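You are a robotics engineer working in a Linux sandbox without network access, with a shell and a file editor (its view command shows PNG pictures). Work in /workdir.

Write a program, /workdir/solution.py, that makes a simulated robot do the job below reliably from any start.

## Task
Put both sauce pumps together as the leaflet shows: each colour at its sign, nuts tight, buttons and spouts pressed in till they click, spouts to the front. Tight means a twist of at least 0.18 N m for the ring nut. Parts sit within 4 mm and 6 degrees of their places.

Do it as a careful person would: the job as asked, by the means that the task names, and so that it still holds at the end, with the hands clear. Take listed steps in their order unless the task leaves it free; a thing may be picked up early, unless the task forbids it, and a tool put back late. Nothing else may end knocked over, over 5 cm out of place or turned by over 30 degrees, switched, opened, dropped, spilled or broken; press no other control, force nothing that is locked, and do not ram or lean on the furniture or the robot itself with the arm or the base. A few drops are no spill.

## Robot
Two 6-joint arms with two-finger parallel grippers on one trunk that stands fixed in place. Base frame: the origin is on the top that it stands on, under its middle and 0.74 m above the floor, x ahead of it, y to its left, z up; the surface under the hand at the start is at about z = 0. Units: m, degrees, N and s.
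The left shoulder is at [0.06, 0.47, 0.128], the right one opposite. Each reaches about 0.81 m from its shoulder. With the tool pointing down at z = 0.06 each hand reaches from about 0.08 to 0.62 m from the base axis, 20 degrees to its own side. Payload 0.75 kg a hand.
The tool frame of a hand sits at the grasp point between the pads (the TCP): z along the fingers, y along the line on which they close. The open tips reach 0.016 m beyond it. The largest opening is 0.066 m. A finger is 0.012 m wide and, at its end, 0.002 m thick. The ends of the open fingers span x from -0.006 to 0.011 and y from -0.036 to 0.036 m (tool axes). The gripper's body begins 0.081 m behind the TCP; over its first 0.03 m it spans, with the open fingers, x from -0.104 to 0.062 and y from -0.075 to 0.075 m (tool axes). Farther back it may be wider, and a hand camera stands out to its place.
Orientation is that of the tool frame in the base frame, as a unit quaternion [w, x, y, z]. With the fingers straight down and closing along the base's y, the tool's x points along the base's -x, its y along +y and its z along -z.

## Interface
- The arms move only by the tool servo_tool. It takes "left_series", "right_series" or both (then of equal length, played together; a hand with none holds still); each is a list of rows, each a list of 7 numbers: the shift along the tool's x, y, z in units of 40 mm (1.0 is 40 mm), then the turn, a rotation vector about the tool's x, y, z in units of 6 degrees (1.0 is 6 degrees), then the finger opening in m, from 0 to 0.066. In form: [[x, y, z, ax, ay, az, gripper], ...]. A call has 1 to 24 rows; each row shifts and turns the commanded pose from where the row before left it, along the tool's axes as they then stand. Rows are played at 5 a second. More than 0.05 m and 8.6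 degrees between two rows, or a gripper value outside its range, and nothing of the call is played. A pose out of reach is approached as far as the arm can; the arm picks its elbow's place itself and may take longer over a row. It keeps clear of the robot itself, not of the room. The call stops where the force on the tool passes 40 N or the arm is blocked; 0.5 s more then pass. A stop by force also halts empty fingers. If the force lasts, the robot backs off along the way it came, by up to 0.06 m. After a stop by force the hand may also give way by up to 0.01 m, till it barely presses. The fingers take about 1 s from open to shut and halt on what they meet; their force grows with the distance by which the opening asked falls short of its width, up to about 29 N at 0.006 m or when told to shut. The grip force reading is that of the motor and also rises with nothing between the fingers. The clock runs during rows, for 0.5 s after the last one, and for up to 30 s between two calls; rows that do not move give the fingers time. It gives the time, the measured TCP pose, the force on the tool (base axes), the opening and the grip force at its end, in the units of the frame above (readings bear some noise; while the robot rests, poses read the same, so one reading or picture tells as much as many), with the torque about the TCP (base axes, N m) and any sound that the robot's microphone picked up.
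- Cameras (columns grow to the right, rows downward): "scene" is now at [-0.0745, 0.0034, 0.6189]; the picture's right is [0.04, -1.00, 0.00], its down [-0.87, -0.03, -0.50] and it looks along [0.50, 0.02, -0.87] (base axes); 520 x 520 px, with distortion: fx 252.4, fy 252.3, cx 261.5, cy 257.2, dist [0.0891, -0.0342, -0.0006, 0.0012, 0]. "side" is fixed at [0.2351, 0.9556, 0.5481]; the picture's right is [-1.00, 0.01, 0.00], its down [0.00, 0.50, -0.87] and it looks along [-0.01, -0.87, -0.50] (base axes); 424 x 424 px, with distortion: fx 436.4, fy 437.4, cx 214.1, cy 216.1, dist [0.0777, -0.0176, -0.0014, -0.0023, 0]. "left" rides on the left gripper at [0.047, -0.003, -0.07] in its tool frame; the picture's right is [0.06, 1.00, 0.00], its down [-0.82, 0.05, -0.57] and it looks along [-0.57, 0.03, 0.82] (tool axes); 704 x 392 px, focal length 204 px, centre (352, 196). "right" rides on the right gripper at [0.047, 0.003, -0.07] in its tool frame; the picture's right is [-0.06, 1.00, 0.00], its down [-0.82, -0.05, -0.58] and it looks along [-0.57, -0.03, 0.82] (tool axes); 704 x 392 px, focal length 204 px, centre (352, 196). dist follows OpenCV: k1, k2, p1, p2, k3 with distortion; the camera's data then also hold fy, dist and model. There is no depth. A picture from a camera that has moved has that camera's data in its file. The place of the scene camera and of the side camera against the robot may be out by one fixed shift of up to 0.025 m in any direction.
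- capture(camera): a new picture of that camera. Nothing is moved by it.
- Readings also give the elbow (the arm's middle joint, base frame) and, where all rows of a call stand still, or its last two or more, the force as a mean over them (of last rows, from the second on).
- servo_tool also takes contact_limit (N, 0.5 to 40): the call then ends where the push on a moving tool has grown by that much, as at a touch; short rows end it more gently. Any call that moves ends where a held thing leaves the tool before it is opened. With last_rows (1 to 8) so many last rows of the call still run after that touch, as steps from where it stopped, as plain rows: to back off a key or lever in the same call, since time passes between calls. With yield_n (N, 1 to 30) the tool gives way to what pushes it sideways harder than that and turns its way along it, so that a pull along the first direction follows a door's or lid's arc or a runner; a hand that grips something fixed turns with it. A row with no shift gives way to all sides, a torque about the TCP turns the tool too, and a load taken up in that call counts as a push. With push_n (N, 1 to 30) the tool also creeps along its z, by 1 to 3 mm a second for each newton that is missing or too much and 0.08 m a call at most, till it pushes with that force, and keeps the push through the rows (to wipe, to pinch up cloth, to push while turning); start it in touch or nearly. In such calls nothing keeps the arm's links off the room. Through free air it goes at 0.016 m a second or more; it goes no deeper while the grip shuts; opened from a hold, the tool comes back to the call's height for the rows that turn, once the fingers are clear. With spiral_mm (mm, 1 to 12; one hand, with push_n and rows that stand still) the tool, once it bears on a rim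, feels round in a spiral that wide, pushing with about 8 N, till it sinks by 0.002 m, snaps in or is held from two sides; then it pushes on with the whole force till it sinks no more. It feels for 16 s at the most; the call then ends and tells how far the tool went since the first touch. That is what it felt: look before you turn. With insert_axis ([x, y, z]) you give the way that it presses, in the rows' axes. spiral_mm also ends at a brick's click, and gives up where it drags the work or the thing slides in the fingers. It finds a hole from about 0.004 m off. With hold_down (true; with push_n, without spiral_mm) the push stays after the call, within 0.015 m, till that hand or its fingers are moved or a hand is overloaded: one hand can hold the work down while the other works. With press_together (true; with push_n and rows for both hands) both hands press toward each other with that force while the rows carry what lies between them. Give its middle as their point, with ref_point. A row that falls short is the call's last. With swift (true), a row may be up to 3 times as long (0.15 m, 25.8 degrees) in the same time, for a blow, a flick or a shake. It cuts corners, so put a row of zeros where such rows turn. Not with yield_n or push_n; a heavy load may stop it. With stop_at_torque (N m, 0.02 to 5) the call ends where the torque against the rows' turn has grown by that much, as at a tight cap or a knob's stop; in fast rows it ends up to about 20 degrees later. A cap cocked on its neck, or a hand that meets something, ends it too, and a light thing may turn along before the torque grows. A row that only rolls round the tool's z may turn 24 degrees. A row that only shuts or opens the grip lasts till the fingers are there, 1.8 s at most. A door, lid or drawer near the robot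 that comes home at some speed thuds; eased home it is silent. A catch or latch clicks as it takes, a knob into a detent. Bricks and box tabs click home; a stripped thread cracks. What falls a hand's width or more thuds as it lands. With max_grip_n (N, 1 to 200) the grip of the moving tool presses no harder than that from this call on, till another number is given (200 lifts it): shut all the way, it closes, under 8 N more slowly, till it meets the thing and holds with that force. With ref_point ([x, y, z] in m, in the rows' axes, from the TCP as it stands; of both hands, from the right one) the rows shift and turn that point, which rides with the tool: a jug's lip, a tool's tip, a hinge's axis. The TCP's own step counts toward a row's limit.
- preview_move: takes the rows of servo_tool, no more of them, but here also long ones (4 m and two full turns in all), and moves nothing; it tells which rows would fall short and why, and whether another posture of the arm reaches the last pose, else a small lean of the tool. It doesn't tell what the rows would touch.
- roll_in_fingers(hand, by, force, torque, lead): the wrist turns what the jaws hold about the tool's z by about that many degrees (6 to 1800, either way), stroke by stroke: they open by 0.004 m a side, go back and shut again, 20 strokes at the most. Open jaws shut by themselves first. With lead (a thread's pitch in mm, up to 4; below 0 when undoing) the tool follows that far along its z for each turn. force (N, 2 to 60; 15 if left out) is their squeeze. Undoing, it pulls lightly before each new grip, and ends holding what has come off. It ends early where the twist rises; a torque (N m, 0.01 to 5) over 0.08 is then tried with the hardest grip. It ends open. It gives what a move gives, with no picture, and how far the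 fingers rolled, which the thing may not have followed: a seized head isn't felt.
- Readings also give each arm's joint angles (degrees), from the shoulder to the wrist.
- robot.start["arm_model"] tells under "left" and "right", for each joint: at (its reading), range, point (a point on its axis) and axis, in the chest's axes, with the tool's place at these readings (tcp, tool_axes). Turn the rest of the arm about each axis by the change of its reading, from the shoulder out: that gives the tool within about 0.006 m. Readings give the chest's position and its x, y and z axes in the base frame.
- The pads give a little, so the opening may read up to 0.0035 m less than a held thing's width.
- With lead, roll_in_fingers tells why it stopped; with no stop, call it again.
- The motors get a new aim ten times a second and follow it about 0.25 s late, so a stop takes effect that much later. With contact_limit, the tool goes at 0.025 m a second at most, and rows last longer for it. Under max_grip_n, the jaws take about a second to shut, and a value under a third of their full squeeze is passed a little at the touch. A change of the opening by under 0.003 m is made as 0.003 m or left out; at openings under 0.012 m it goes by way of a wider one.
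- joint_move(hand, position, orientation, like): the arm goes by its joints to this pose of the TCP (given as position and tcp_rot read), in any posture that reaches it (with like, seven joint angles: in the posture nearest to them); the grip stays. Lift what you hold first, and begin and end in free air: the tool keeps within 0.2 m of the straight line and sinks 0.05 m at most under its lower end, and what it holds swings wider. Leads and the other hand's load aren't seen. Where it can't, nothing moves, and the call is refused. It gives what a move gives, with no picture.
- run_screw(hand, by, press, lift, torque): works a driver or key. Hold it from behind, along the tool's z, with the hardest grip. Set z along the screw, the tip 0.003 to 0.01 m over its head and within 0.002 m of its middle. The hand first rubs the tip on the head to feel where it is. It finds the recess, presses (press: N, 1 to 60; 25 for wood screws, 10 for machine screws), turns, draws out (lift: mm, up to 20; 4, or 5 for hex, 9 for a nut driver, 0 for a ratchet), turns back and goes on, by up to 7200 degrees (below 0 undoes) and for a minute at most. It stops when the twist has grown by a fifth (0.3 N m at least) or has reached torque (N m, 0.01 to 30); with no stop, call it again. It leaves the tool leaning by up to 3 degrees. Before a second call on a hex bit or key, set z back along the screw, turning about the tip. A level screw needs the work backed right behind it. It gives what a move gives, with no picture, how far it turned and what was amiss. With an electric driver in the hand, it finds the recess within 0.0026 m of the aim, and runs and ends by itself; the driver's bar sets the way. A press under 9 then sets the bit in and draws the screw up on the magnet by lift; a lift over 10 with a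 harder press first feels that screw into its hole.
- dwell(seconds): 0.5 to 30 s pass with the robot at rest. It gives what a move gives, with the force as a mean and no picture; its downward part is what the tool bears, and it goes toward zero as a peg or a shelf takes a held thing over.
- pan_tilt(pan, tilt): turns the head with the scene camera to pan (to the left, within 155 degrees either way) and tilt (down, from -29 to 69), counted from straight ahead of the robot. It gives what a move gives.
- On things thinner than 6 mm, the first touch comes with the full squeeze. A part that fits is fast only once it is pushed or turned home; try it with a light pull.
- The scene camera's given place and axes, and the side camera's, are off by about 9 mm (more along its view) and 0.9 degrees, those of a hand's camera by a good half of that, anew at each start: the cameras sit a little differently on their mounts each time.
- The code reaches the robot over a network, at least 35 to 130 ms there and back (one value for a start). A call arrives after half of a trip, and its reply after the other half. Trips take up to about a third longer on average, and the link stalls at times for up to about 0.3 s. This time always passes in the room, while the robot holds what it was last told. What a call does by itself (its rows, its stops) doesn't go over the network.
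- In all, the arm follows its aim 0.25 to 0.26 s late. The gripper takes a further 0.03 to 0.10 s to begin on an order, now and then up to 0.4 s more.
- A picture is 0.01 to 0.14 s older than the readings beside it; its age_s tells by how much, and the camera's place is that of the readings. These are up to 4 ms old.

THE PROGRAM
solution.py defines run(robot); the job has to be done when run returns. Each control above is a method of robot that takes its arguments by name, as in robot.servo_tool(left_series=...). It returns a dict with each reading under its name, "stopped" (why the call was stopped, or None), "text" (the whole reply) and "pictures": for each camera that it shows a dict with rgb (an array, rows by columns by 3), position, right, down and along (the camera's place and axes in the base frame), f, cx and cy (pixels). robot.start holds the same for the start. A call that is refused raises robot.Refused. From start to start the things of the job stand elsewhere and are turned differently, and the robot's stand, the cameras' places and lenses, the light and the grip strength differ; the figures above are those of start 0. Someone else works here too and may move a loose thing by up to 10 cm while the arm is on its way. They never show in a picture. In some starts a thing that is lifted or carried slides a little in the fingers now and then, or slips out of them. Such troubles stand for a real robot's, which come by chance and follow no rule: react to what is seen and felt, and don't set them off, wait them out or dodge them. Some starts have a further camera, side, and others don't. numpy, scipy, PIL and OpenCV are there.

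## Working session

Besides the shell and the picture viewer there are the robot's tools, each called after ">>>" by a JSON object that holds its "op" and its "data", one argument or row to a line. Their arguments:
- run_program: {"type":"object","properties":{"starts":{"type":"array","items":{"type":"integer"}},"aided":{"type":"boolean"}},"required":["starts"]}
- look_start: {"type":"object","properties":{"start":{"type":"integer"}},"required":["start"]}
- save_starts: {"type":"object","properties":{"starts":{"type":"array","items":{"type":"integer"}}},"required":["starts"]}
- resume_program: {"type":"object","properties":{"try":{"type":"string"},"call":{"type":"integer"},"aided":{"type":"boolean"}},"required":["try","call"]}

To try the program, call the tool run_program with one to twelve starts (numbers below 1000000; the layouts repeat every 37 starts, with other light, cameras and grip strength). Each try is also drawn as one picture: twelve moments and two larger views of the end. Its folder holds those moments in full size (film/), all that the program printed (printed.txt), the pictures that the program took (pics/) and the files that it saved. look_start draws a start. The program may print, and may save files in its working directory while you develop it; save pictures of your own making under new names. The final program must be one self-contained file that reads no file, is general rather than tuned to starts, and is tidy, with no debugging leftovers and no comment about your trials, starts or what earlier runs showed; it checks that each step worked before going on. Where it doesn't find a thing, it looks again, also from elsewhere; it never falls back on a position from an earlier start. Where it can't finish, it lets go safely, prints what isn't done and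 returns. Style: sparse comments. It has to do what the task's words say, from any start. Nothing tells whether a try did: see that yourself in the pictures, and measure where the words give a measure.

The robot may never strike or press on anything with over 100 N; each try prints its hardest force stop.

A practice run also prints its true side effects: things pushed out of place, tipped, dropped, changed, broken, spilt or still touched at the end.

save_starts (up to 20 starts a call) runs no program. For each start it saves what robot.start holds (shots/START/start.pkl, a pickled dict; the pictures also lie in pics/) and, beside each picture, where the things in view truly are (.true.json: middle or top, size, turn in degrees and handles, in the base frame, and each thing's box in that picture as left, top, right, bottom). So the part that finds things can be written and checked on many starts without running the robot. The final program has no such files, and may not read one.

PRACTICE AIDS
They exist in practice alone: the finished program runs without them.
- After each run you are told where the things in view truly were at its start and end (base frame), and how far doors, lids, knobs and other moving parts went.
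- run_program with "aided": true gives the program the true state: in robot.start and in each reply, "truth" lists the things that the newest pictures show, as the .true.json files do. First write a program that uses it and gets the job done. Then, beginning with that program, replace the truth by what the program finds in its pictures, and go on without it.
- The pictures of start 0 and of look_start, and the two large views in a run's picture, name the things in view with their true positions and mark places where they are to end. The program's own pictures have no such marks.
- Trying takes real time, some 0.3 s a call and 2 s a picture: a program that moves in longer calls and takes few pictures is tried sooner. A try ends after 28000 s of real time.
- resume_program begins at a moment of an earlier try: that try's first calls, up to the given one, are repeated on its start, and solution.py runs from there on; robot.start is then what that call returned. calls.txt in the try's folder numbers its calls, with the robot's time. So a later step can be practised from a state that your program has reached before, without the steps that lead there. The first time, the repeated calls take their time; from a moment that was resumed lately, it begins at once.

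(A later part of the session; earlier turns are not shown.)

```bash
cd /workdir; sed -n 1,290p src/i_job.py
```

```text
# ---------------------------------------------------------------- the job

STEPS = ('barrel', 'ball', 'spring', 'plunger', 'nut', 'twist', 'button', 'spout')
NECK_TOP, BARREL_TOP, SOCKET_TOP, ROD_TOP = 0.0153, 0.0273, 0.0133, 0.0593
NUT_ROOF, TIGHT_NUT, THREAD_PITCH, TIGHT_TWIST = 0.025, 0.0033, 0.003, 0.48
# Heights of a part's origin over the stand's plate: as it comes in, as it is let go, and at home.
HEIGHTS = {'barrel': (NECK_TOP, -0.055, -0.0647), 'ball': (BARREL_TOP + 0.007, BARREL_TOP + 0.012, -0.0527),
           'spring': (BARREL_TOP, BARREL_TOP - 0.022, -0.0547), 'plunger': (BARREL_TOP, 0.001, -0.0047),
           'nut': (ROD_TOP - NUT_ROOF, 0.0143, 0.0123), 'button': (ROD_TOP, 0.0483, 0.0483), 'spout': (SOCKET_TOP, 0.0, 0.0)}
CLICKING = ('button', 'spout')
IN_SIGHT, STAND_CLOSE_BY = {'ball': 0.24, 'spout': 0.26}, 0.34
DETOUR = 6.0


class Job:
    def __init__(self, robot):
        self.rig = Rig(robot)
        self.arms = self.rig.arms
        self.pumps = {colour: {} for colour in Stand.NECKS}
        self.room, self.origin, self.doubted = None, None, []
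        self.failures, self.stand_lost, self.stand_confirmed = 0, False, False

    # ------------------------------------------------------------ looking

    def survey(self):
        views = []
        for arm in self.arms:
            arm.anchor()
            arm.follow(arm.sweep([REST]))
        for arm in self.arms:
            for q in survey_joints(arm.side):
                arm.follow(arm.sweep([q]))
                views.append(arm.look())
            arm.follow(arm.sweep([REST]))
        errors, points = calibrate(views, match_features(views))
        for arm in self.arms:
            arm.errors = errors[arm.side]
        self.room = Room(views, points)
        self.find_parts(views)

    def find_parts(self, views):
        """Finds the loose parts. Any that the views leave in doubt are sought from close by."""
        room = self.room
        doubts = room.find_parts(views)
        cells = grid([0.15, 0.32, 0.48], np.linspace(-0.52, 0.52, 7), [room.floor + 0.02]).reshape(-1, 3)
        cells = np.vstack([cells[gap(cells, ROBOT + room.stand.blocks) > 0], room.stand.p + 0.02 * UP])
        seen = sum(view.shows(cells, room.blockers()) / norm(cells - view.C, axis=1) ** 2 for view in views)
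        places = [(name, place) for rank in range(3) for name in doubts for place in doubts[name][rank:rank + 1]]
        for wanted, place in places + [(None, cell) for cell in cells[np.argsort(seen)]]:
            missing = [name for name in WANTED if room.missing(KINDS[name]) > 0]
            if wanted in missing or missing and not wanted:
                arm = self.arms[int(place[1] < 0)]
                close = self.look_from(arm, vantages(arm, place, self.blocks(arm), room.blockers()))
                for name in missing if len(close) > 1 else ():
                    room.look_for(KINDS[name], close, np.repeat(place[:2], 2) + [-0.12, 0.12] * 2)
                dbg('SEEK', wanted, place, len(close), missing)

    def look_from(self, arm, places):
        """Pictures from those of the joint positions that the empty hand can safely come to."""
        views, arm.opening = [], OPEN
        for q in places:
            if np.isfinite(q).all() and clearances(*arm.spheres(q[None], OPEN), self.blocks(arm)).min() > 0.015:
                with contextlib.suppress(NoWay):
                    self.go(arm, q)
                    views.append(arm.look())
        return views

    def look_around(self):
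        """Looks over the table anew, from other places each time."""
        free = [arm for arm in self.arms if not arm.held]
        views = [v for arm in free for v in self.look_from(arm, survey_joints(arm.side, self.rig.dice))]
        before = self.room.surveyed_stand
        self.room.find_stand_again(views)
        self.stand_lost, self.stand_confirmed = False, self.stand_lost and norm(self.room.stand.p - before.p) < 0.005
        if free == self.arms:
            self.find_parts(views)
        dbg('LOOKED', len(views), {k: self.room.missing(KINDS[k]) for k in WANTED if self.room.missing(KINDS[k])})

    def fit_stand(self, view, near, blockers=()):
        """Fits the stand to a close picture, which also makes up for the arm's remaining error at this place.

        Returns False if the picture shows that the stand has gone from there."""
        room, stand = self.room, self.room.surveyed_stand
        blockers = [*blockers, *room.fitted]
        guesses = [stand.copy(), shifted(stand, [view], blockers, flat_shifts(0.012))]
        for guess in guesses:
            fit(guess, [view], blockers, [0.002, 0.002, 0.0005, 1e-5, 1e-5, 0.004], (0.002, 0.001, 0.0005, 0.0003), pivot=near)
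            guess.score = edge_score(guess, [view], blockers)[0]
        count = len(stand.edges(view, blockers)[0])
        if count < 40:
            dbg('  stand hidden', count)
            return True
        best = guesses[int(guesses[1].score > guesses[0].score + 0.03)]
        dbg('  stand moved', (best.at((near - stand.p) @ stand.R) - near) * 1000, '%.1f' % deg(turn_of(best.R @ stand.R.T)[2]), 'score %.2f n %d' % (best.score, count));show(view, best)
        if best.score * (count + 40) / (count + 10) < STAND_CLOSE_BY:
            return False
        room.move_stand(best)
        return True

    def check_stand(self, view, near, blockers=()):
        if not self.fit_stand(view, near, blockers) and not self.stand_confirmed:
            self.stand_lost = True
            raise Trouble('the stand is not where it was')

    def relocate(self, thing, view):
        """Fits a loose part to a close picture. Returns how far it is from where it was thought to be."""
        blockers, shifts = self.room.blockers(thing), flat_shifts(0.024)
        scores = close_score(thing, view, blockers, shifts) - 4 * norm(shifts, axis=1)
        best = polished(thing.copy(shifts[scores.argmax()]), view, blockers, STANDING)
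        dbg('  relocate', (best.p - thing.p) * 1000, 'score %.2f' % best.score);show(view, best)
        if best.score < IN_SIGHT.get(thing.kind.name, 0.3):
            if any(norm(thing.p - p) < 0.006 for p in self.doubted):
                return 0.0
            self.doubted.append(thing.p)
            raise Trouble(f'the {thing.kind.name} is not where it was')
        moved, thing.p, thing.R = norm(best.p - thing.p), best.p, best.R
        return moved

    def inspect(self, arm, view=None, touched=False):
        """Measures how the part sits in the fingers. Returns whether it has slid or swung."""
        self.check_hold(arm)
        if arm.held.kind.name == 'ball':
            return False
        view, before, (p, R) = view or arm.look(), self.in_room(arm), arm.pose
        grasped = arm.grasped.carried_to(p, R)
        now = in_fingers([grasped] + [before] * int(displaced(before, grasped)), view, arm.at(PAD), R[:, 1], touched)
        moved = displaced(now, before)
        dbg('  in hand' + ' MOVED' * int(moved), (now.seen_from(p, R).p - arm.grasped.p) * 1000, deg(turn_of(R.T @ now.R @ arm.grasped.R.T)), 'score %.2f' % now.score, 'width %.1f' % (arm.width * 1000), dev_error(self, now));show(view, now)
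        arm.held = now.seen_from(p, R)
        return moved

    def seat_views(self, arm, thing):
        if thing.kind.name in SUNK:
            neck = np.r_[thing.p[:2], self.room.stand.p[2]]
            for each, height in itertools.product((arm, self.other(arm)), (0.14, 0.17)):
                yield from self.look_from(each, [overhead(each, neck + height * UP, self.blocks(each))])
        else:
            yield arm.look()
            for q in vantages(arm, thing.middle, self.blocks(arm), []):
                yield from self.look_from(arm, [q])

    def is_seated(self, arm, thing):
        for view in self.seat_views(arm, thing):
            self.fit_stand(view, thing.p)
            score = seated_score(thing, view, self.room.blockers(thing))
            dbg('  seated', thing.kind.name, '%.2f' % score);show(view, thing, label='seated');dev_seated(self, thing, view)
            if score > 1:
                return True
        return False

    # ------------------------------------------------------------ moving

    def other(self, arm):
        return self.arms[arm is self.arms[0]]

    def blocks(self, arm, without=None):
        return self.room.blocks(without) + self.other(arm).blocks(REST)

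    def go(self, arm, q):
        if np.isnan(q).any():
            raise NoWay('out of reach')
        if np.abs(self.other(arm).q - REST).max() > 0.15:
            self.other(arm).travel(REST, self.room.blocks() + arm.blocks(arm.q))
        try:
            arm.travel(q, self.blocks(arm))
        except NoWay:
            arm.travel(REST, self.blocks(arm))
            arm.travel(q, self.blocks(arm))

    def in_room(self, arm):
        return arm.held.carried_to(*arm.pose)

    def check_hold(self, arm):
        if arm.width < 0.5 * GRIPS[arm.held.kind.sort][1]:
            name, arm.held = arm.held.kind.name, None
            raise Trouble(f'the {name} has left the fingers')

    def take(self, arm, thing, p, R):
        dbg('take', arm.name, thing.kind.name, 'tilt %.0f' % between(R[:, 2], -UP), thing.p, 'lying' * (not upright(thing)))
        wanted = thing.seen_from(p, R)
        arm.opening = open_for(thing)
        self.go(arm, arm.raised(arm.solve(p + 0.04 * UP, R), 0.025))
        if self.relocate(thing, arm.look()) > 0.006:
            return
        R, doubted = thing.R @ wanted.R.T, any(norm(thing.p - p) < 0.006 for p in self.doubted)
        p = thing.p - R @ wanted.p
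        arm.glide(p + 0.04 * UP, R)
        arm.hone(PAD, p + R @ PAD + 0.04 * UP, R, 0.002, 0.005)
        if arm.glide(p + 0.003 * UP, R, 0.008):
            raise Trouble(f'something is in the way to the {thing.kind.name}')
        miss = arm.hone(PAD, p + R @ PAD, R, 0.001, 0.0015)
        arm.grip(0.0)
        dbg('  miss', miss * 1000, 'width %.1f' % (arm.width * 1000), dev_error(self, thing))
        if abs(arm.width + 0.0015 - GRIPS[thing.kind.sort][1]) > 0.0045:
            self.room.vacant += [(thing.kind.name, thing.at(thing.kind.core))] * (arm.width < 0.003 and doubted)
            arm.grip(open_for(thing))
            raise Trouble(f'the fingers have missed the {thing.kind.name}')
        p, R = arm.pose
        held, point = thing.seen_from(p, R), (grip_point(thing) - p) @ R
        held = held.copy(point * [0, -1, 0])
        if thing.kind.name != 'ball':
            held = held.turned(swing(held.R[:, 2], unit(held.R[:, 2] * [1, 0, 1])), point * [1, 0, 1])
            held = polished(held.carried_to(p, R), arm.look(), [], STANDING, pivot=arm.at(PAD))
            held.pattern = coil_pattern(held, arm.view, UNMOVED)[0] if thing.kind.name == 'spring' else None
            held = held.seen_from(p, R)
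        arm.held = arm.grasped = held
        self.room.loose.remove(thing)
        self.origin = spot_of(thing)
        arm.glide(p + 0.04 * UP, R, 0.006)
        self.inspect(arm)

    def offer(self, arm, seat):
        """Brings the held part over its seat and looks at both. Returns the hand's axes for going on."""
        for _ in range(3):
            cost, R = puts(arm, arm.held, seat, self.blocks(arm), SLACK)
            if not np.isfinite(cost):
                raise Trouble('the seat is out of reach')
            q = arm.raised(arm.solve(seat.entry + HOVER * UP - R @ arm.held.p, R, SLACK), headroom(arm.held))
            self.go(arm, peeking(arm, q, seat, self.room, self.blocks(arm)) if seat.base is self.room.stand else q)
            view, before = arm.look(), seat.entry
            moved = self.inspect(arm, view)
            if seat.base is self.room.stand:
                self.check_stand(view, seat.entry, [self.in_room(arm)])
            if not moved and norm(seat.entry - before) < 0.006:
                break
        if seat.rod:
            blockers = [self.in_room(arm)] + self.room.blockers(seat.rod)
            fit(seat.rod, [view], blockers, np.r_[0.0003, 0.0003, 0.0002, rad([2, 2, 0.1])])
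            dbg('  rod', (seat.entry - seat.home)[:2] * 1000, 'score %.2f' % edge_score(seat.rod, [view], blockers)[0]);show(view, seat.rod)
        return R

    def level(self, arm, seat, R):
        """The hand's axes near R that turn the held part as its seat wants it."""
        if arm.held.kind.name == 'ball':
            return R
        options = seat.axes @ arm.held.R.T
        return options[np.einsum('nij,ij->n', options, R).argmax()]

    def line_up(self, arm, seat, R, nudge):
        """Holds the part just over its seat, so that the mouth that goes in first is in line."""
        mouth = NUT_ROOF * UP * (arm.held.kind.name == 'nut' and seat.rod is not None)
        goal = seat.entry + nudge + HOVER * UP
        for tries in range(5):
            R = self.level(arm, seat, R)
            arm.anchor()
            if norm(self.in_room(arm).p - goal) > 0.008 or norm(turn_of(R @ arm.pose[1].T)) > rad(3.5):
                q = arm.solve(goal - R @ arm.held.p, R, 2 * SLACK)
                if np.isnan(q).any():
                    raise Trouble('the seat is out of reach')
                rise = np.clip(self.in_room(arm).p[2] - goal[2], 0.004, headroom(arm.held) - 0.012)
                arm.follow(arm.sweep([arm.raised(q, rise), q], 0.008))
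            miss = arm.hone(arm.held.at(mouth), goal + mouth, R, 0.0006, 0.0025)
            dbg('  hone', miss * 1000, 'lean %.1f' % between(self.in_room(arm).R[:, 2], UP))
            moved = self.inspect(arm)
            if not moved and norm((self.in_room(arm).at(mouth) - goal)[:2]) < 0.001 + 0.0003 * tries:
                return R
        raise Trouble('the part does not stay put in the fingers')

    def lower(self, arm, height):
        """Lowers the held part straight down. Returns how far over that height it has come to rest."""
        arm.steer(arm.held.p, np.r_[self.in_room(arm).p[:2], height])
        return self.in_room(arm).p[2] - height

    def sink(self, arm, seat, R):
        """Lowers a part that is lined up. Returns whether it has gone in."""
        gate, sort = seat.entry[2], arm.held.kind.sort
        short = self.lower(arm, gate - 0.008)
        if 0.003 < short < 0.0075:
            short = self.lower(arm, gate - 0.012) - 0.004
        if sort != 'spring':
            self.inspect(arm, touched=True)
        dbg('  sunk', (self.in_room(arm).p - seat.entry) * 1000, arm.reading('contact_force'))
        if self.in_room(arm).p[2] > gate - 0.0035:
            return False
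        if sort in CLICKING:
            return True
        if sort == 'nut':
            arm.hone(arm.held.p, np.r_[seat.release[:2], self.in_room(arm).p[2]], R, 0.0008, 0.004)
            self.lower(arm, seat.release[2])
        else:
            arm.glide(seat.release - R @ arm.held.p, R, 0.005)
        dbg('  down', (self.in_room(arm).p - seat.release) * 1000, arm.reading('contact_force'))
        return self.in_room(arm).p[2] < seat.release[2] + 0.005

    def press(self, arm, clicks):
        """Presses the held part down till it clicks; each joint bears its share, so that the push is upright."""
        q = arm.q
        share = -arm.jacobian(q, arm.held.p)[2]
        for depth in np.arange(0.006, 0.045, 0.004):
            if self.rig.clicks > clicks and depth > 0.006:
```

```bash
cd /workdir; sed -n 291,567p src/i_job.py; cat w/e_1.py; cat w/build.sh; cat w/off.py
```

```text
                break
            stopped = arm.play([arm.command(q + depth * share / (share @ share), np.clip(8 * share, -1, 1))] * 2)
            dbg('  press %.0f' % (depth * 1000), self.in_room(arm).p * 1000, arm.reading('contact_force'), deg(arm.q - q))
            if stopped or arm.reading('contact_force')[2] > 36:
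                break
        arm.follow([arm.q])
        return self.rig.clicks > clicks

    def enter(self, arm, seat):
        """Leads the held part into its seat."""
        R, sort, clicks = self.offer(arm, seat), arm.held.kind.sort, self.rig.clicks
        for nudge in (0 * UP, 0 * UP, *circle(4) * 0.0017):
            R = self.line_up(arm, seat, R, nudge)
            if sort == 'ball':
                return
            inside = self.sink(arm, seat, R)
            if sort in CLICKING and seat.colour and (inside or self.rig.clicks > clicks):
                inside = self.press(arm, clicks)
            if inside:
                return
            dbg('  BLOCKED')
            rise = seat.entry[2] + HOVER - self.in_room(arm).p[2]
            arm.lift(rise) if rise > 0.02 else self.lower(arm, seat.entry[2] + HOVER)
            self.inspect(arm, touched=True)
        raise Trouble(f'the {arm.held.kind.name} does not go in')

    def let_go(self, arm):
        self.check_hold(arm)
        thing = self.in_room(arm)
        arm.grip(open_for(thing, 0.012))
        arm.held = thing.pattern = None
        arm.lift(0.055)
        return thing

    def fit_part(self, arm, seat):
        self.enter(arm, seat)
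        thing = self.let_go(arm)
        thing.p, thing.R = seat.home, swing(thing.R[:, 2], UP) @ thing.R
        self.room.fitted.append(thing)
        self.pumps[seat.colour][thing.kind.sort] = thing
        if not self.is_seated(arm, thing):
            self.room.fitted.remove(self.pumps[seat.colour].pop(thing.kind.sort))
            raise Trouble(f'the {thing.kind.name} does not show in its seat')

    def set_down(self, arm, seat):
        if seat.base is self.room.stand:
            self.enter(arm, seat)
        else:
            R = self.level(arm, seat, self.offer(arm, seat))
            arm.glide(seat.entry + HOVER * UP - R @ arm.held.p, R, 0.006)
            arm.hone(arm.held.p, seat.entry + 0.003 * UP, R, 0.003, 0.002)
            self.inspect(arm)
            self.lower(arm, seat.entry[2] - 0.001)
            dbg('  set down', (self.in_room(arm).p - seat.entry) * 1000, 'tilt %.0f' % between(R[:, 2], -UP))
        thing = self.let_go(arm)
        thing.p[2], thing.R = seat.home[2], seat.axes[np.einsum('nij,ij->n', seat.axes, thing.R).argmax()]
        self.room.loose.append(thing)
        self.relocate(thing, arm.look())

    def tighten(self, colour):
        """Screws a nut down in long strokes with a light grip, and twists it tight with a firm one."""
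        stand, nut = self.room.stand, self.pumps[colour]['nut']
        spot = Stand.NECKS[colour] + 0.022 * UP
        arm = min(self.arms, key=lambda arm: norm((nut.p - shoulder(arm.side))[:2]))
        R = hand_down(deg(np.arctan2(*(nut.p - shoulder(arm.side))[1::-1])))
        arm.opening = OPEN
        self.go(arm, arm.raised(arm.solve(stand.at(spot) - R @ PAD, R, rad(10)), 0.06))
        self.check_stand(arm.look(), nut.p)
        pivot = stand.at(spot)
        q = arm.solve(pivot - R @ PAD, R, rad(10))
        start, end = free_roll(arm, q, self.room.fixed)[::-arm.side]
        arm.follow(arm.sweep([arm.raised(q, 0.03)], 0.008))
        arm.hone(PAD, pivot + 0.03 * UP, R, 0.002, 0.005)
        arm.glide(pivot - R @ PAD, R, 0.008)
        dbg('tighten', colour, arm.name, (arm.at(PAD) - pivot) * 1000, deg(arm.q), deg([start, end]))
        if norm(arm.at(PAD) - pivot) > 0.009:
            raise Trouble('the fingers do not come down beside the nut')
        turned, tight = 0.0, False
        while not tight and turned < rad(1800):
            arm.roll(np.r_[q[:5], start], pivot)
            miss = arm.hone(PAD, pivot, arm.pose[1], 0.001, 0.002)
            arm.grip(0.0, 8)
            if self.has_nut(arm):
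                pitch = THREAD_PITCH * abs(end - start) / (2 * np.pi)
                stopped = arm.roll(np.r_[arm.q[:5], end], pivot, pitch, rad(7), stop_at_torque=0.13)
                dbg('  stroke', '%.0f' % deg(turned + abs(arm.q[5] - start)), miss * 1000, (arm.at(PAD) - pivot) * 1000, arm.reading('moment'), 'width %.1f tilt %.1f' % (arm.width * 1000, between(arm.pose[1][:, 2], -UP)))
                tight = stopped and self.cinch(arm)
            turned += max(abs(arm.q[5] - start), rad(120))
            arm.grip(OPEN)
            arm.anchor()
        arm.lift(0.06)
        view = arm.look()
        self.fit_stand(view, nut.p)
        heights = np.arange(-0.002, 0.013, 0.001)
        nut.p = stand.at(Stand.NECKS[colour] + TIGHT_NUT * UP)
        scores = edge_score(nut, [view], [], heights[:, None] * UP)
        dbg('  tight', tight, scores);show(view, nut, label='tight');dev_seated(self, nut, view)
        if not tight or heights[scores.argmax()] > 0.0035:
            nut.p = nut.p + heights[scores.argmax()] * UP
            raise Trouble(f'the {colour} pump\'s nut is not down and tight')
        self.pumps[colour]['twist'] = nut

    def has_nut(self, arm):
        return abs(arm.width + 0.001 - GRIPS['nut'][1]) < 0.004

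    def cinch(self, arm):
        """Twists on with a firm grip. Returns whether the nut is tight."""
        if self.has_nut(arm):
            arm.grip(0.0)
        for _ in range(12):
            if not self.has_nut(arm) or arm.servo([[0, 0, 0, 0, 0, 0.2, 0.0]]):
                break
            dbg('    cinch %.1f %.2f' % (deg(arm.q[5]), arm.reading('moment')[2]))
            if arm.reading('moment')[2] > TIGHT_TWIST:
                arm.servo([[0, 0, 0, 0, 0, -0.3, 0.0]])
                return True
        return False

    # ------------------------------------------------------------ deciding

    def seat(self, sort, colour):
        stand, point = self.room.stand, Stand.NECKS[colour]
        if sort == 'spout':
            return Seat(stand, point + Stand.TO_SOCKET, HEIGHTS[sort], (stand.R @ rz(-np.pi / 2))[None], colour)
        return Seat(stand, point, HEIGHTS[sort], colour=colour, rod=self.pumps[colour].get('plunger'))

    def seats(self, thing):
        sort = thing.kind.sort
        return [self.seat(sort, colour) for colour, pump in self.pumps.items()
                if sort not in pump and thing.kind.name in (sort, f'{colour} {sort}')]

    def spots(self, thing):
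        """Free places where a part may wait; a spout stands up only in a socket."""
        if thing.kind.name != 'spout':
            return self.table_spots(thing)
        sockets = [Seat(self.room.stand, seat.point, (SOCKET_TOP, 0.005, 0.002)) for seat in self.seats(thing)]
        return [seat for seat in sockets if all(norm(t.p - seat.home) > 0.02 for t in self.room.loose + [thing])]

    def table_spots(self, thing):
        room = self.room
        points = grid(np.arange(0.1, 0.46, 0.015), np.arange(-0.36, 0.361, 0.015), [room.floor + 0.022]).reshape(-1, 3)
        rims = gap(points - 0.012 * UP, [b for tray in room.trays for b in tray.blocks[:4]])
        tall = [b for b in room.blocks(thing) if b.middle[2] + b.half[-1] > room.floor + 0.02]
        space = np.where(rims > 0.028, np.minimum(gap(points, tall), 0.11), 0) - 0.1 * np.abs(points[:, 1])
        spots = []
        while len(spots) < 10 and space.max() > 0.02:
            point = points[space.argmax()] * [1, 1, 0]
            space[norm((points - point)[:, :2], axis=1) < 0.08] = 0
            spots.append(Seat(Thing(None, point, np.eye(3)), 0 * UP, [room.floor_at(point) - thing.shape.bottom] * 3))
        return spots

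    def carries(self, thing, seats):
        """For each seat, the best way there: cost, hand position, hand axes, arm, seat."""
        options = [(arm, self.blocks(arm, thing)) for arm in self.arms]
        options = [(arm, takes(arm, thing, blocks), blocks) for arm, blocks in options]
        return [min(((*best_carry(arm, thing, ways, seat, blocks), arm, seat) for arm, ways, blocks in options),
                    key=lambda way: way[0]) for seat in seats]

    def righting(self, thing, without=None):
        """The cost of taking a lying part at such a slant that it can be stood up."""
        return min([np.inf] + [cost for arm in self.arms for cost, _, R in takes(arm, thing, self.blocks(arm, without))
                               if R[:, 2] @ thing.R[:, 2] < -0.55])

    def beds(self, thing, spots):
        """Seats on which a lying part could be laid anew, each with the cost of standing it up from there."""
        beds, middle, rims = [], thing.middle, [b for tray in self.room.trays for b in tray.blocks[:4]]
        for spot, angle in itertools.product(spots, rad(np.arange(0, 360, 30))):
            there = thing.turned(rz(angle), middle).copy(spot.home - [*middle[:2], self.room.floor_at(middle)])
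            if gap(there.at(thing.shape.cloud), rims).min() > 0.008:
                beds.append((self.righting(there), spot_of(there)))
        return sorted(beds, key=lambda bed: bed[0])[:24]

    def detour(self, thing, seat):
        """The best way to set a part down where, and so that, it can be taken on to its seat."""
        best, spots = (np.inf,), self.spots(thing)
        self.room.loose.remove(thing)
        for way in sorted(self.carries(thing, spots), key=lambda way: way[0]):
            if way[0] < best[0]:
                _, p, R, arm, spot = way
                there = thing.put(spot.home, puts(arm, thing.seen_from(p, R), spot, self.blocks(arm))[1] @ R.T @ thing.R)
                onward = self.carries(there, [seat])[0][0]
                best = min(best, (way[0] + (onward if upright(thing) else min(onward, 4)), *way[1:]), key=lambda way: way[0])
        if best[0] > 8 and not upright(thing) and (beds := self.beds(thing, spots)):
            for (onward, _), way in zip(beds, self.carries(thing, [bed for _, bed in beds])):
                best = min(best, (way[0] + onward + 5, *way[1:]), key=lambda way: way[0])
        self.room.loose.append(thing)
        return best

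    def plan(self, sort):
        """The next carry: parts are matched to pumps for the least trouble, and the hardest goes first."""
        things = [t for t in self.room.loose if t.kind.sort == sort]
        if not things:
            raise Trouble(f'a {sort} is not in sight')
        for thing in things:
            if sort == 'spring' and not upright(thing):
                either = min(thing, thing.turned(rz(np.pi), thing.middle), key=lambda end: self.righting(end, thing))
                thing.p, thing.R = either.p, either.R
        ways = {(thing, way[4].colour): way for thing in things for way in self.carries(thing, self.seats(thing))}
        matches = [pairs for pairs in itertools.combinations(ways, len(things)) if len(set(itertools.chain(*pairs))) == 2 * len(pairs)]
        match = min(matches, key=lambda pairs: sum(min(ways[pair][0], 20) for pair in pairs))
        thing, colour = max(match, key=lambda pair: ways[pair][0])
        way = ways[thing, colour]
        if way[0] > DETOUR and sort != 'ball':
            other = self.detour(thing, way[4])
            dbg('DETOUR?', '%.1f %.1f' % (way[0], other[0]))
            way = other if other[0] + DETOUR < way[0] else way
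        dbg('STEP', sort, colour, '%.1f' % way[0], [round(float(w[0]), 1) for w in ways.values()])
        if not np.isfinite(way[0]):
            raise Trouble(f'there is no way to bring the {thing.kind.name}')
        return thing, *way[1:]

    def nearest(self, arm, seats):
        """The seat that the held part is brought to most easily, or None."""
        costs = [puts(arm, arm.held, seat, self.blocks(arm), SLACK)[0] for seat in seats]
        return seats[np.argmin(costs)] if np.isfinite(costs).any() else None

    def advance(self, step, colour):
        if step == 'twist':
            return self.tighten(colour)
        arm = next((arm for arm in self.arms if arm.held), None)
        if arm:
            seats = self.seats(arm.held) if self.failures % 2 or step in ('ball', 'spout') else []
            seat = self.nearest(arm, seats) or self.nearest(arm, self.spots(arm.held)) or self.nearest(arm, [self.origin])
            if not seat:
                raise Trouble(f'there is no place for the {arm.held.kind.name}')
        else:
            thing, p, R, arm, seat = self.plan(step)
            self.take(arm, thing, p, R)
        if arm.held:
            (self.fit_part if seat.colour else self.set_down)(arm, seat)

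    def withdraw(self):
        for arm in self.arms:
            if arm.held:
                with contextlib.suppress(Trouble):
                    self.check_hold(arm)
            if arm.pose[0][2] < 0.25:
                arm.lift(0.05)

    def recover(self):
        self.withdraw()
        if self.stand_lost or not any(arm.held for arm in self.arms):
            self.look_around()

    def undone(self):
        return [(step, colour) for step in STEPS for colour, pump in self.pumps.items() if step not in pump]

    def work(self):
        troubled = False
        for _ in range(70):
            left = self.undone()
            if not left or self.failures > 3:
                return
            try:
                if troubled:
                    self.recover()
                troubled = False
                self.advance(*left[0])
            except Trouble as trouble:
                print('Trying again:', trouble);dbg('TROUBLE', trouble)
                troubled, self.failures = True, self.failures + 1
            if self.undone() != left:
                self.failures, self.stand_confirmed = 0, False;dev_state(self)

    def finish(self):
        """Sets down what is still held and takes the hands clear."""
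        for arm in self.arms:
            for places in (self.spots, lambda _: [self.origin], self.table_spots, self.table_spots):
                with contextlib.suppress(Trouble):
                    if self.undone():
                        self.withdraw()
                    if arm.held and (spot := self.nearest(arm, places(arm.held))):
                        self.set_down(arm, spot)
            with contextlib.suppress(Trouble):
                self.go(arm, REST)


def main(robot):
    job=Job(robot)
    if STATE: dev_restore(job,STATE)
    else: job.survey();dbg('SURVEY',{k:job.room.missing(KINDS[k]) for k in WANTED if job.room.missing(KINDS[k])},' '.join('%s%d'%(t.kind.sort[:3],t.score*100) for t in job.room.loose));dev_state(job)
    job.work();job.finish()
    dbg('DONE',job.rig.reply['clock'],job.undone());print('UNDONE',job.undone()[:1])
#!/bin/bash
# build.sh exp.py [state.pkl] -> dev solution
cd /workdir; cat src/*.py w/dev.py $1 > solution.py
if [ -n "$2" ]; then python3 - "$2" >> solution.py <<'X'
import sys,base64
f=sys.argv[1];print("import base64\nSTATE=_pk.loads(base64.b64decode(%r))\nDEV['base']=%d"%(base64.b64encode(open(f,'rb').read()),int(f.split('state')[-1][:-4])))
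X
else echo "STATE=None" >> solution.py; fi
cat >> solution.py <<'X'
def run(robot):
    try: main(robot)
    except Exception:
        dbg(_tb.format_exc());print('EXC',_tb.format_exc()[-50:])
    finally: dev_save()
X
python3 -m py_compile solution.py
# offline helpers: exec(open('w/off.py').read())
import glob,os,pickle,time,json,sys
for _f in sorted(glob.glob('/workdir/src/*.py')): exec(compile(open(_f).read(),_f,'exec'))
np.set_printoptions(precision=2,suppress=True,linewidth=200)
sys.path.insert(0,'/workdir/w')
from mont import mont
from scipy.optimize import least_squares
def load(run,lazy=False):
    if not os.path.isdir(run): run=sorted(glob.glob('/workdir/runs/'+run))[-1]
    D=pickle.load(open(run+'/log.pkl','rb'))
    files=[f for f in glob.glob(run+'/pics/*.png') if not os.path.basename(f).startswith('000_') and ('left' in f[-10:] or 'right' in f[-10:])]
    files.sort(key=lambda f:int(os.path.basename(f).split('_')[0]))
    files=files[len(files)-len(D['views']):]
    V=[]
    for f,d in zip(files,D['views']):
        v=View.__new__(View);v.__dict__.update(d);v.file=f
        if not lazy: v.rgb=cv2.imread(f)[:,:,::-1].copy()
        V.append(v)
        if not lazy and not hasattr(v,'free'):
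            if not hasattr(v,'hand') or getattr(v,'tag','')=='grip': v.other=getattr(v,'hand',None);v.hand=forward(v.side,v.q)[:2];C,R=v.C,v.R;v.C,v.R=v.told;v.free=v.free_mask(8);v.C,v.R=C,R
            else: v.free=v.free_mask(2)
    D['run']=run
    return D,V
def draw(v,pts,s=1,im=None,col=(0,255,0),line=False):
    if im is None: im=cv2.resize(v.rgb[:,:,::-1],None,fx=s,fy=s,interpolation=cv2.INTER_CUBIC)
    uv=(v.project(np.asarray(pts).reshape(-1,3))+0.5)*s-0.5
    for u in uv:
        if abs(u).max()<1e4: cv2.circle(im,(int(u[0]*8),int(u[1]*8)),6,col,-1,cv2.LINE_AA,3)
    return im
def truth0(s): 
    T={}
    for c in('scene','left','right','side'):
        for t in json.load(open(f'/workdir/shots/{s%37}/pics/000_{c}.true.json'))['things']: T[(t['name'],tuple(t['centre']))]=t
    return list(T.values())
def samp(im,uv):
    uv=uv.astype(np.float32);return cv2.remap(im,uv[...,0].reshape(len(uv),-1),uv[...,1].reshape(len(uv),-1),cv2.INTER_CUBIC,borderMode=cv2.BORDER_REPLICATE)
def fitcirc(VV,c,r,half=None,rng=(5,3,2,1.5,1.5),sign=0,fix=None,verbose=True):
    """half: 'near'/'far' to use only part; sign: +1 brighter outside"""
    x=np.r_[c,r].astype(float);a=np.linspace(0,2*np.pi,72,endpoint=False);e=np.c_[np.cos(a),np.sin(a),0*a]
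    for k in rng:
        obs=[]
        for v in VV:
            if not hasattr(v,'fl'): v.fl=cv2.GaussianBlur(v.rgb.astype(np.float32),(0,0),0.6)
            P=x[:3]+x[3]*e;u=v.project(P);t=unit(v.project(P+1e-4*np.c_[-e[:,1],e[:,0],0*a])-u);n=np.c_[t[:,1],-t[:,0]]
            n*=np.sign(((v.project(P+1e-4*e)-u)*n).sum(1))[:,None]
            s=np.arange(-k-.5,k+.6,0.25);pr=samp(v.fl,u[:,None]+s[None,:,None]*n[:,None])
            g=pr[:,4:]-pr[:,:-4];s=s[2:-2]
            g=norm(g,axis=2) if sign==0 else sign*g.sum(2)
            j=g.argmax(1);ok=(j>0)&(j<len(s)-1)&(g.max(1)>4)&(u[:,1]>3)&(u[:,1]<170)&(u[:,0]>3)&(u[:,0]<700)
            d=(e*unit(v.C-P)).sum(1)
            if half=='near': ok&=d>0.1
            if half=='far': ok&=d<-0.1
            obs.append((v,e[ok],u[ok]+s[j[ok],None]*n[ok],n[ok]))
        def res(y):
            return np.r_[np.concatenate([((v.project(y[:3]+y[3]*ee)-u)*n).sum(1) for v,ee,u,n in obs]),[] if fix is None else [(y[i]-val)*1e5 for i,val in fix.items()]]
        o=least_squares(res,x,loss='cauchy',f_scale=0.4,x_scale=1e-3);x=o.x
    if verbose: print('c',x[:3]*1000,'D %.2f'%(x[3]*2000),'n',len(o.fun),'mad %.2f'%np.median(abs(o.fun)))
    return x
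def circ(c,r,n=48):
    a=np.linspace(0,2*np.pi,n,endpoint=False);return np.array(c)+r*np.c_[np.cos(a),np.sin(a),0*a]
def crop(v,p,pts=None,s=4,w=352,h=352,flip=True,cols=None):
    u=v.project(np.array(p,float));k=-s if flip else s
    M=np.array([[k,0,w/2-k*u[0]],[0,k,h/2-k*u[1]]]);im=cv2.warpAffine(np.ascontiguousarray(v.rgb[:,:,::-1]),M,(w,h),flags=cv2.INTER_CUBIC)
    if pts is not None:
        for q in v.project(np.asarray(pts).reshape(-1,3))@M[:,:2].T+M[:,2]:
            if abs(q).max()<1e4: cv2.circle(im,(int(q[0]*8),int(q[1]*8)),7,(0,255,0),-1,cv2.LINE_AA,3)
    return im
def ortho(v,z,x0,x1,y0,y1,res=0.001,A=np.eye(3),c=np.zeros(3)):
    X,Y=np.meshgrid(np.arange(x0,x1,res),np.arange(y1,y0,-res));P=np.dstack([X,Y,0*X])@A.T+np.r_[c[:2],z]
    u=v.project(P).astype(np.float32);return cv2.remap(np.ascontiguousarray(v.rgb[:,:,::-1]),u[...,0],u[...,1],cv2.INTER_LINEAR)
def loadba(run):
    D,V=load(run);E,CR=pickle.load(open(D['run']+'/ba.pkl','rb'));D['E2']=E
    for v,(C,R) in zip(V,CR): v.C,v.R=C,R
    return D,V
def rzmap(VV,c,rmax,z0,z1,res=0.00025):
    rs=np.arange(0.001,rmax,res);zs=np.arange(z1,z0,-res);a=np.linspace(0,2*np.pi,48,endpoint=False);e=np.c_[np.cos(a),np.sin(a),0*a]
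    S=np.zeros((len(zs),len(rs)));N=S*0+1e-9
    for v in VV:
        g=cv2.GaussianBlur(np.sqrt(v.rgb.astype(np.float32)),(0,0),0.6)
        gx,gy=cv2.Sobel(g,-1,1,0,ksize=1),cv2.Sobel(g,-1,0,1,ksize=1)
        for ee in e:
            P=np.r_[c[:2],0]+rs[None,:,None]*ee+zs[:,None,None]*UP
            u=v.project(P);t=unit(v.project(P+1e-4*np.cross(UP,ee))-u);u=u.astype(np.float32)
            X,Y=(cv2.remap(k,u[...,0],u[...,1],cv2.INTER_CUBIC) for k in (gx,gy))
            n=norm(X*t[...,1:]-Y*t[...,:1],axis=2);al=norm(X*t[...,:1]+Y*t[...,1:],axis=2)
            ok=(u[...,1]>2)&(u[...,1]<150)
            S+=ok*np.sqrt(np.maximum(n-2*al,0));N+=ok
    return S/N,rs,zs
def showrz(S,rs,zs,zref=0,k=3):
    pk=(S==ndimage.maximum_filter(S,7))&(S>0.45*S.max());o=sorted([(round(S[i,j],2),round(rs[j]*1000,1),round((zs[i]-zref)*1000,1)) for i,j in zip(*np.nonzero(pk))])[::-1][:12]
    print(' '.join(f'(r{r} z{z} {s})' for s,r,z in o))
    im=cv2.applyColorMap((S/S.max()*255).astype(np.uint8),cv2.COLORMAP_INFERNO);im=cv2.resize(im,None,fx=k,fy=k)
    res=rs[1]-rs[0]
    for r in range(5,int(rs[-1]*1000),5): cv2.putText(im,str(r),(int((r/1000-rs[0])/res*k)-6,12),0,.4,(255,255,255));cv2.line(im,(int((r/1000-rs[0])/res*k),0),(int((r/1000-rs[0])/res*k),5000),(90,90,90))
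    for z in range(-50,200,10):
        y=int((zs[0]-zref-z/1000)/res*k);cv2.line(im,(0,y),(5000,y),(90,90,90));cv2.putText(im,str(z),(0,y),0,.4,(255,255,255))
    return im
def vplane(v,c,d,s0,s1,z0,z1,k=5,grid=True):
    S,Z=np.meshgrid(np.arange(s0,s1,1/k),np.arange(z1,z0,-1/k));P=np.array(c)+S[...,None]*np.array(d)/1000+Z[...,None]*UP/1000
    u=v.project(P).astype(np.float32);im=cv2.remap(np.ascontiguousarray(v.rgb[:,:,::-1]),u[...,0],u[...,1],cv2.INTER_CUBIC)
    if grid:
      for s in range(-200,200,10):
        for z in range(-200,200,10): cv2.circle(im,(int((s-s0)*k),int((z1-z)*k)),2 if s==0 or z==0 else 1,(0,255,0),-1)
    return im

def loadcal(run):
    D,V=load(run);f=D['run']+'/cal.pkl'
    if not os.path.exists(f):
        S=[v for v in V if not hasattr(v,'tag')][:34]
        for v in S: v.place(np.zeros(15))
        pickle.dump(calibrate(S,match_features(S)),open(f,'wb'))
    D['E'],D['X']=pickle.load(open(f,'rb'))
    for v in V: v.place(D['E'][v.side])
    D['start']=int(D['run'].split('start')[-1]);return D,V
def restore(run,n=None):
    d=sorted(glob.glob('/workdir/runs/*'+run))[-1];fs=sorted(glob.glob(d+'/state*.pkl'),key=lambda f:int(f.split('state')[-1][:-4]))
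    f=fs[-1] if n is None else f'{d}/state{n}.pkl'
    src=open('/workdir/w/dev.py').read();exec(src[src.index('def dev_restore'):src.index('#END_RESTORE')],globals())
    class RB: start=None
    D=pickle.load(open(d+'/log.pkl','rb'));n=int(f.split('state')[-1][:-4])-D.get('base',0);RB.start=[c[2] for c in D['calls'][:n] if 'clock' in c[2]][-1]
    job=Job(RB);dev_restore(job,pickle.load(open(f,'rb')));job.D=D;return job
def dbg(*a): print(*a)
def show(*a,**k): pass
def dev_truth(*a): pass
def dev_error(*a): return ''
def dev_seated(*a): pass
def dev_state(*a): pass
```

```bash
cd /workdir; cat w/dev.py; cat w/t26.py; grep -n -E "SEEK|SURVEY|LOOKED|TROUBLE" runs/032_start35/dbg.txt | head -40
```

```text
# ---- development harness
import pickle as _pk, time as _tm, traceback as _tb
np.set_printoptions(precision=2,suppress=True,linewidth=200)
DEV={'calls':[],'views':[],'notes':[]}
_logf=open('dbg.txt','w')
def dbg(*a):
    print(f"[{len(DEV['calls'])+DEV.get('base',0)}]",*a,file=_logf,flush=True)
_call0=Rig.call
def _call(self,tool,**k):
    r=_call0(self,tool,**k)
    DEV['calls'].append((tool,k,{a:b for a,b in r.items() if a not in('pictures','text')}))
    if r.get('stopped'): dbg('  STOP',tool,r['stopped'][:150])
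    ex={a:b for a,b in r.items() if a not in self.robot.start and a not in('taken',) and 'joints allow' not in a}
    ex={a:b for a,b in ex.items() if 'mean' not in a and a!='truth'}
    if ex: dbg('  EXTRA',ex)
    return r
Rig.call=_call
_look0=Arm.look
def _look(self,*a,**k):
    v=_look0(self,*a,**k);v.n=len(DEV['views']);v.call=len(DEV['calls']);v.truth=DEV['calls'][-1][2].get('truth');v.held=self.held and (self.held.kind.name,self.held.p,self.held.R);DEV['views'].append({a:b for a,b in v.__dict__.items() if a in('side','q','opening','f','centre','size','told','C','R','n','call','truth','tag','hand','held')})
    return v
Arm.look=_look
def dev_save():
    import resource;dbg('MEM',resource.getrusage(0).ru_maxrss//1024,'CPU %.0f'%_tm.process_time())
    _pk.dump(DEV,open('log.pkl','wb'))
_shots=[]
def show(v,*things,label=''):
    t=things[0];c=t.at(t.kind.core) if t.kind else t.p;u=v.project(c);s=2 if t.kind else 1;w,h=(352,300)
    if not t.kind: u=np.array([352,120.])
    u=np.clip(u,[88,75],[616,317]) if t.kind else u
    M=np.array([[-s,0,w/2+s*u[0]],[0,-s,h/2+s*u[1]]]);im=cv2.warpAffine(np.ascontiguousarray(v.rgb[:,:,::-1]),M,(w,h),flags=cv2.INTER_CUBIC)
    for t in things:
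        for q in v.project(t.edges(v,[])[0])@M[:,:2].T+M[:,2]: cv2.circle(im,(int(q[0]*8),int(q[1]*8)),7,(0,255,0),-1,cv2.LINE_AA,3)
    cv2.putText(im,f"{len(_shots)} [{len(DEV['calls'])}] {label}",(3,14),0,.5,(255,255,0),2);cv2.imwrite(f'show{len(_shots):03d}.jpg',im);_shots.append(0)
def dev_state(job):
    rm=job.room
    def enc(t): return None if t is None else (t.kind.name if t.kind else type(t.shape).__name__,t.p,t.R)
    S=dict(off=DEV.get('off'),rows={a.name:a.rows for a in job.arms},stand0=enc(rm.surveyed_stand),arms=[(a.errors,a.opening,a.aim,enc(a.held)) for a in job.arms],stand=enc(rm.stand),floor=rm.floor,trays=[enc(t) for t in rm.trays],
      fixed=[(b.middle,b.half,b.R) for b in rm.fixed],cloth=[(b.middle,b.half,b.R) for b in rm.cloth],holders=[(b.middle,b.half,b.R) for b in rm.holders],loose=[enc(t) for t in rm.loose],pumps={c:{k:enc(t) for k,t in p.items()} for c,p in job.pumps.items()})
    n=len(DEV['calls'])+DEV.get('base',0);_pk.dump(S,open(f'state{n}.pkl','wb'));dbg('STATE',n)
def dev_restore(job,S):
    def dec(e):
        if e is None: return None
        return Thing(KINDS[e[0]].shape,e[1],e[2],KINDS[e[0]]) if e[0] in KINDS else Thing(globals()[e[0]](),e[1],e[2])
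    for a,(e,o,aim,h) in zip(job.arms,S['arms']): a.errors,a.opening,a.aim,a.held=e,o,aim,dec(h);a.grasped=a.held;a.rows=S.get('rows',{}).get(a.name,0)
    rm=job.room=Room.__new__(Room);rm.stand=dec(S['stand']);rm.stand.score=.5;rm.surveyed_stand=dec(S.get('stand0',S['stand']));rm.floor=S['floor'];rm.trays=[dec(t) for t in S['trays']]
    rm.vacant=[];rm.cloth=[Block(*b) for b in S.get('cloth',[])];rm.fixed=[Block(*b) for b in S['fixed']];rm.holders=[Block(*b) for b in S['holders']];rm.loose=[dec(t) for t in S['loose']]
    job.pumps={c:{k:dec(t) for k,t in p.items()} for c,p in S['pumps'].items()};rm.fitted=[t for p in job.pumps.values() for k,t in p.items() if k!='twist']
    for p in job.pumps.values():
        if 'twist' in p: p['twist']=p['nut']
#END_RESTORE
_NM={'barrel':'pump barrel','ball':'valve ball','spring':'pump spring','nut':'ring nut','red button':'red pump button','yellow button':'yellow pump button'}
def _truths():
    T=[c[2]['truth'] for c in DEV['calls'][-40:] if c[2].get('truth')]
    return (T[-1]['things'] if isinstance(T[-1],dict) else T[-1]) if T else []
def _mid(t): return t.at([.0349,0,.0365] if t.kind.name=='spout' else [0,0,(t.shape.height+t.shape.bottom)/2])
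def _true(job,thing):
    T=_truths()
    for t in T:
        if t['name']=='sauce stand': DEV['stand']=t
    if 'stand' not in DEV: return None,None
    off=job.room.stand.p-np.r_[DEV['stand']['centre'][:2],.1257]
    C=[(t,np.array(t['centre'])+off) for t in T if t['name']==_NM.get(thing.kind.name,thing.kind.name)]
    return min(C,key=lambda c:norm(c[1]-_mid(thing))) if C else (None,None)
def dev_error(job,thing):
    t,c=_true(job,thing)
    return '' if t is None else 'ERR %.0f,%.0f,%.0f t%d/%d'%(*((_mid(thing)-c)*1000),between(thing.R[:,2],UP),t['tilt'])
def dev_seated(job,thing,view):
    t,c=_true(job,thing);DEV['views'][-1]['seated']=(thing.kind.name,thing.p,thing.R,job.room.stand.p,job.room.stand.R)
    if t: dbg('   T',t['name'],np.array(t['centre'])*1000,'tilt',t['tilt'],'dyaw %.0f'%((t['yaw']-DEV['stand']['yaw']+180)%360-180),'stand',np.array(DEV['stand']['centre'])*1000,DEV['stand']['yaw'])
# survey perception on recorded runs, with the present code
exec(open('w/off.py').read())
exec(open('/workdir/w/dev.py').read().split('#END_RESTORE')[1])
for run in sys.argv[1:]:
    D,V=loadcal(run);V=V[:34];t0=time.time();rm=Room(V,D['X']);d=rm.find_parts(V)
    T=truth0(D['start']);ts=[t for t in T if t['name']=='sauce stand'][0];off=rm.stand.p-np.r_[ts['centre'][:2],.1257];o=[]
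    for t in rm.loose:
        C=[np.array(x['centre'])+off for x in T if x['name']==_NM.get(t.kind.name,t.kind.name)];e=min((_mid(t)-c for c in C),key=norm)
        o.append('%s%d'%(t.kind.sort[:3],t.score*100)+('(!%.0f,%.0f)'%(norm(e[:2])*1000,e[2]*1000) if norm(e[:2])>.009 or abs(e[2])>.004 else ''))
    print(run,len(rm.trays),*o,{k:(rm.missing(KINDS[k]),d[k][:3]) for k in WANTED if rm.missing(KINDS[k])},'%.0fs'%(time.time()-t0),flush=True)
1:[82] SEEK ball [0.49 0.3  0.01] 3 ['ball']
2:[89] SEEK ball [0.5  0.14 0.01] 3 ['ball']
3:[97] SEEK ball [0.02 0.62 0.01] 3 ['ball']
4:[106] SEEK None [0.15 0.17 0.02] 3 ['ball']
5:[114] SEEK None [0.32 0.52 0.02] 3 ['ball']
6:[122] SEEK None [0.32 0.35 0.02] 3 ['ball']
7:[130] SEEK None [ 0.32 -0.52  0.02] 3 ['ball']
8:[139] SEEK None [ 0.15 -0.17  0.02] 3 ['ball']
9:[148] SEEK None [0.48 0.52 0.02] 3 ['ball']
10:[156] SEEK None [0.15 0.35 0.02] 3 ['ball']
11:[165] SEEK None [ 0.48 -0.52  0.02] 3 ['ball']
12:[173] SEEK None [ 0.15 -0.35  0.02] 3 ['ball']
13:[182] SEEK None [0.48 0.17 0.02] 3 ['ball']
14:[190] SEEK None [0.48 0.35 0.02] 3 ['ball']
15:[199] SEEK None [ 0.48 -0.17  0.02] 3 ['ball']
16:[207] SEEK None [ 0.32 -0.35  0.02] 3 ['ball']
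17:[215] SEEK None [ 0.48 -0.35  0.02] 3 ['ball']
18:[223] SEEK None [ 0.32 -0.17  0.02] 3 ['ball']
19:[232] SEEK None [0.32 0.17 0.02] 3 ['ball']
20:[240] SEEK None [0.48 0.   0.02] 3 ['ball']
21:[250] SEEK None [ 0.23 -0.    0.14] 3 ['ball']
22:[250] SURVEY {'ball': 1} but76 but72 plu53 plu62 nut64 nut50 bar62 bar57 spo51 spo49 spr45 spr44 bal73
67:[316] TROUBLE a ball is not in sight
68:[400] SEEK ball [0.49 0.3  0.01] 3 ['ball']
69:[408] SEEK ball [0.03 0.62 0.01] 3 ['ball']
70:[416] SEEK ball [0.5  0.14 0.01] 3 ['ball']
71:[425] SEEK None [ 0.15 -0.17  0.02] 3 ['ball']
72:[434] SEEK None [0.15 0.17 0.02] 3 ['ball']
73:[442] SEEK None [0.32 0.52 0.02] 3 ['ball']
74:[450] SEEK None [ 0.32 -0.52  0.02] 3 ['ball']
75:[459] SEEK None [0.32 0.35 0.02] 3 ['ball']
76:[467] SEEK None [0.48 0.52 0.02] 3 ['ball']
77:[477] SEEK None [ 0.48 -0.52  0.02] 3 ['ball']
78:[485] SEEK None [ 0.15 -0.35  0.02] 3 ['ball']
79:[494] SEEK None [0.48 0.   0.02] 3 ['ball']
80:[503] SEEK None [0.15 0.35 0.02] 3 ['ball']
81:[512] SEEK None [ 0.48 -0.35  0.02] 3 ['ball']
82:[521] SEEK None [0.48 0.35 0.02] 3 ['ball']
83:[530] SEEK None [ 0.32 -0.17  0.02] 3 ['ball']
84:[538] SEEK None [ 0.48 -0.17  0.02] 3 ['ball']
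```

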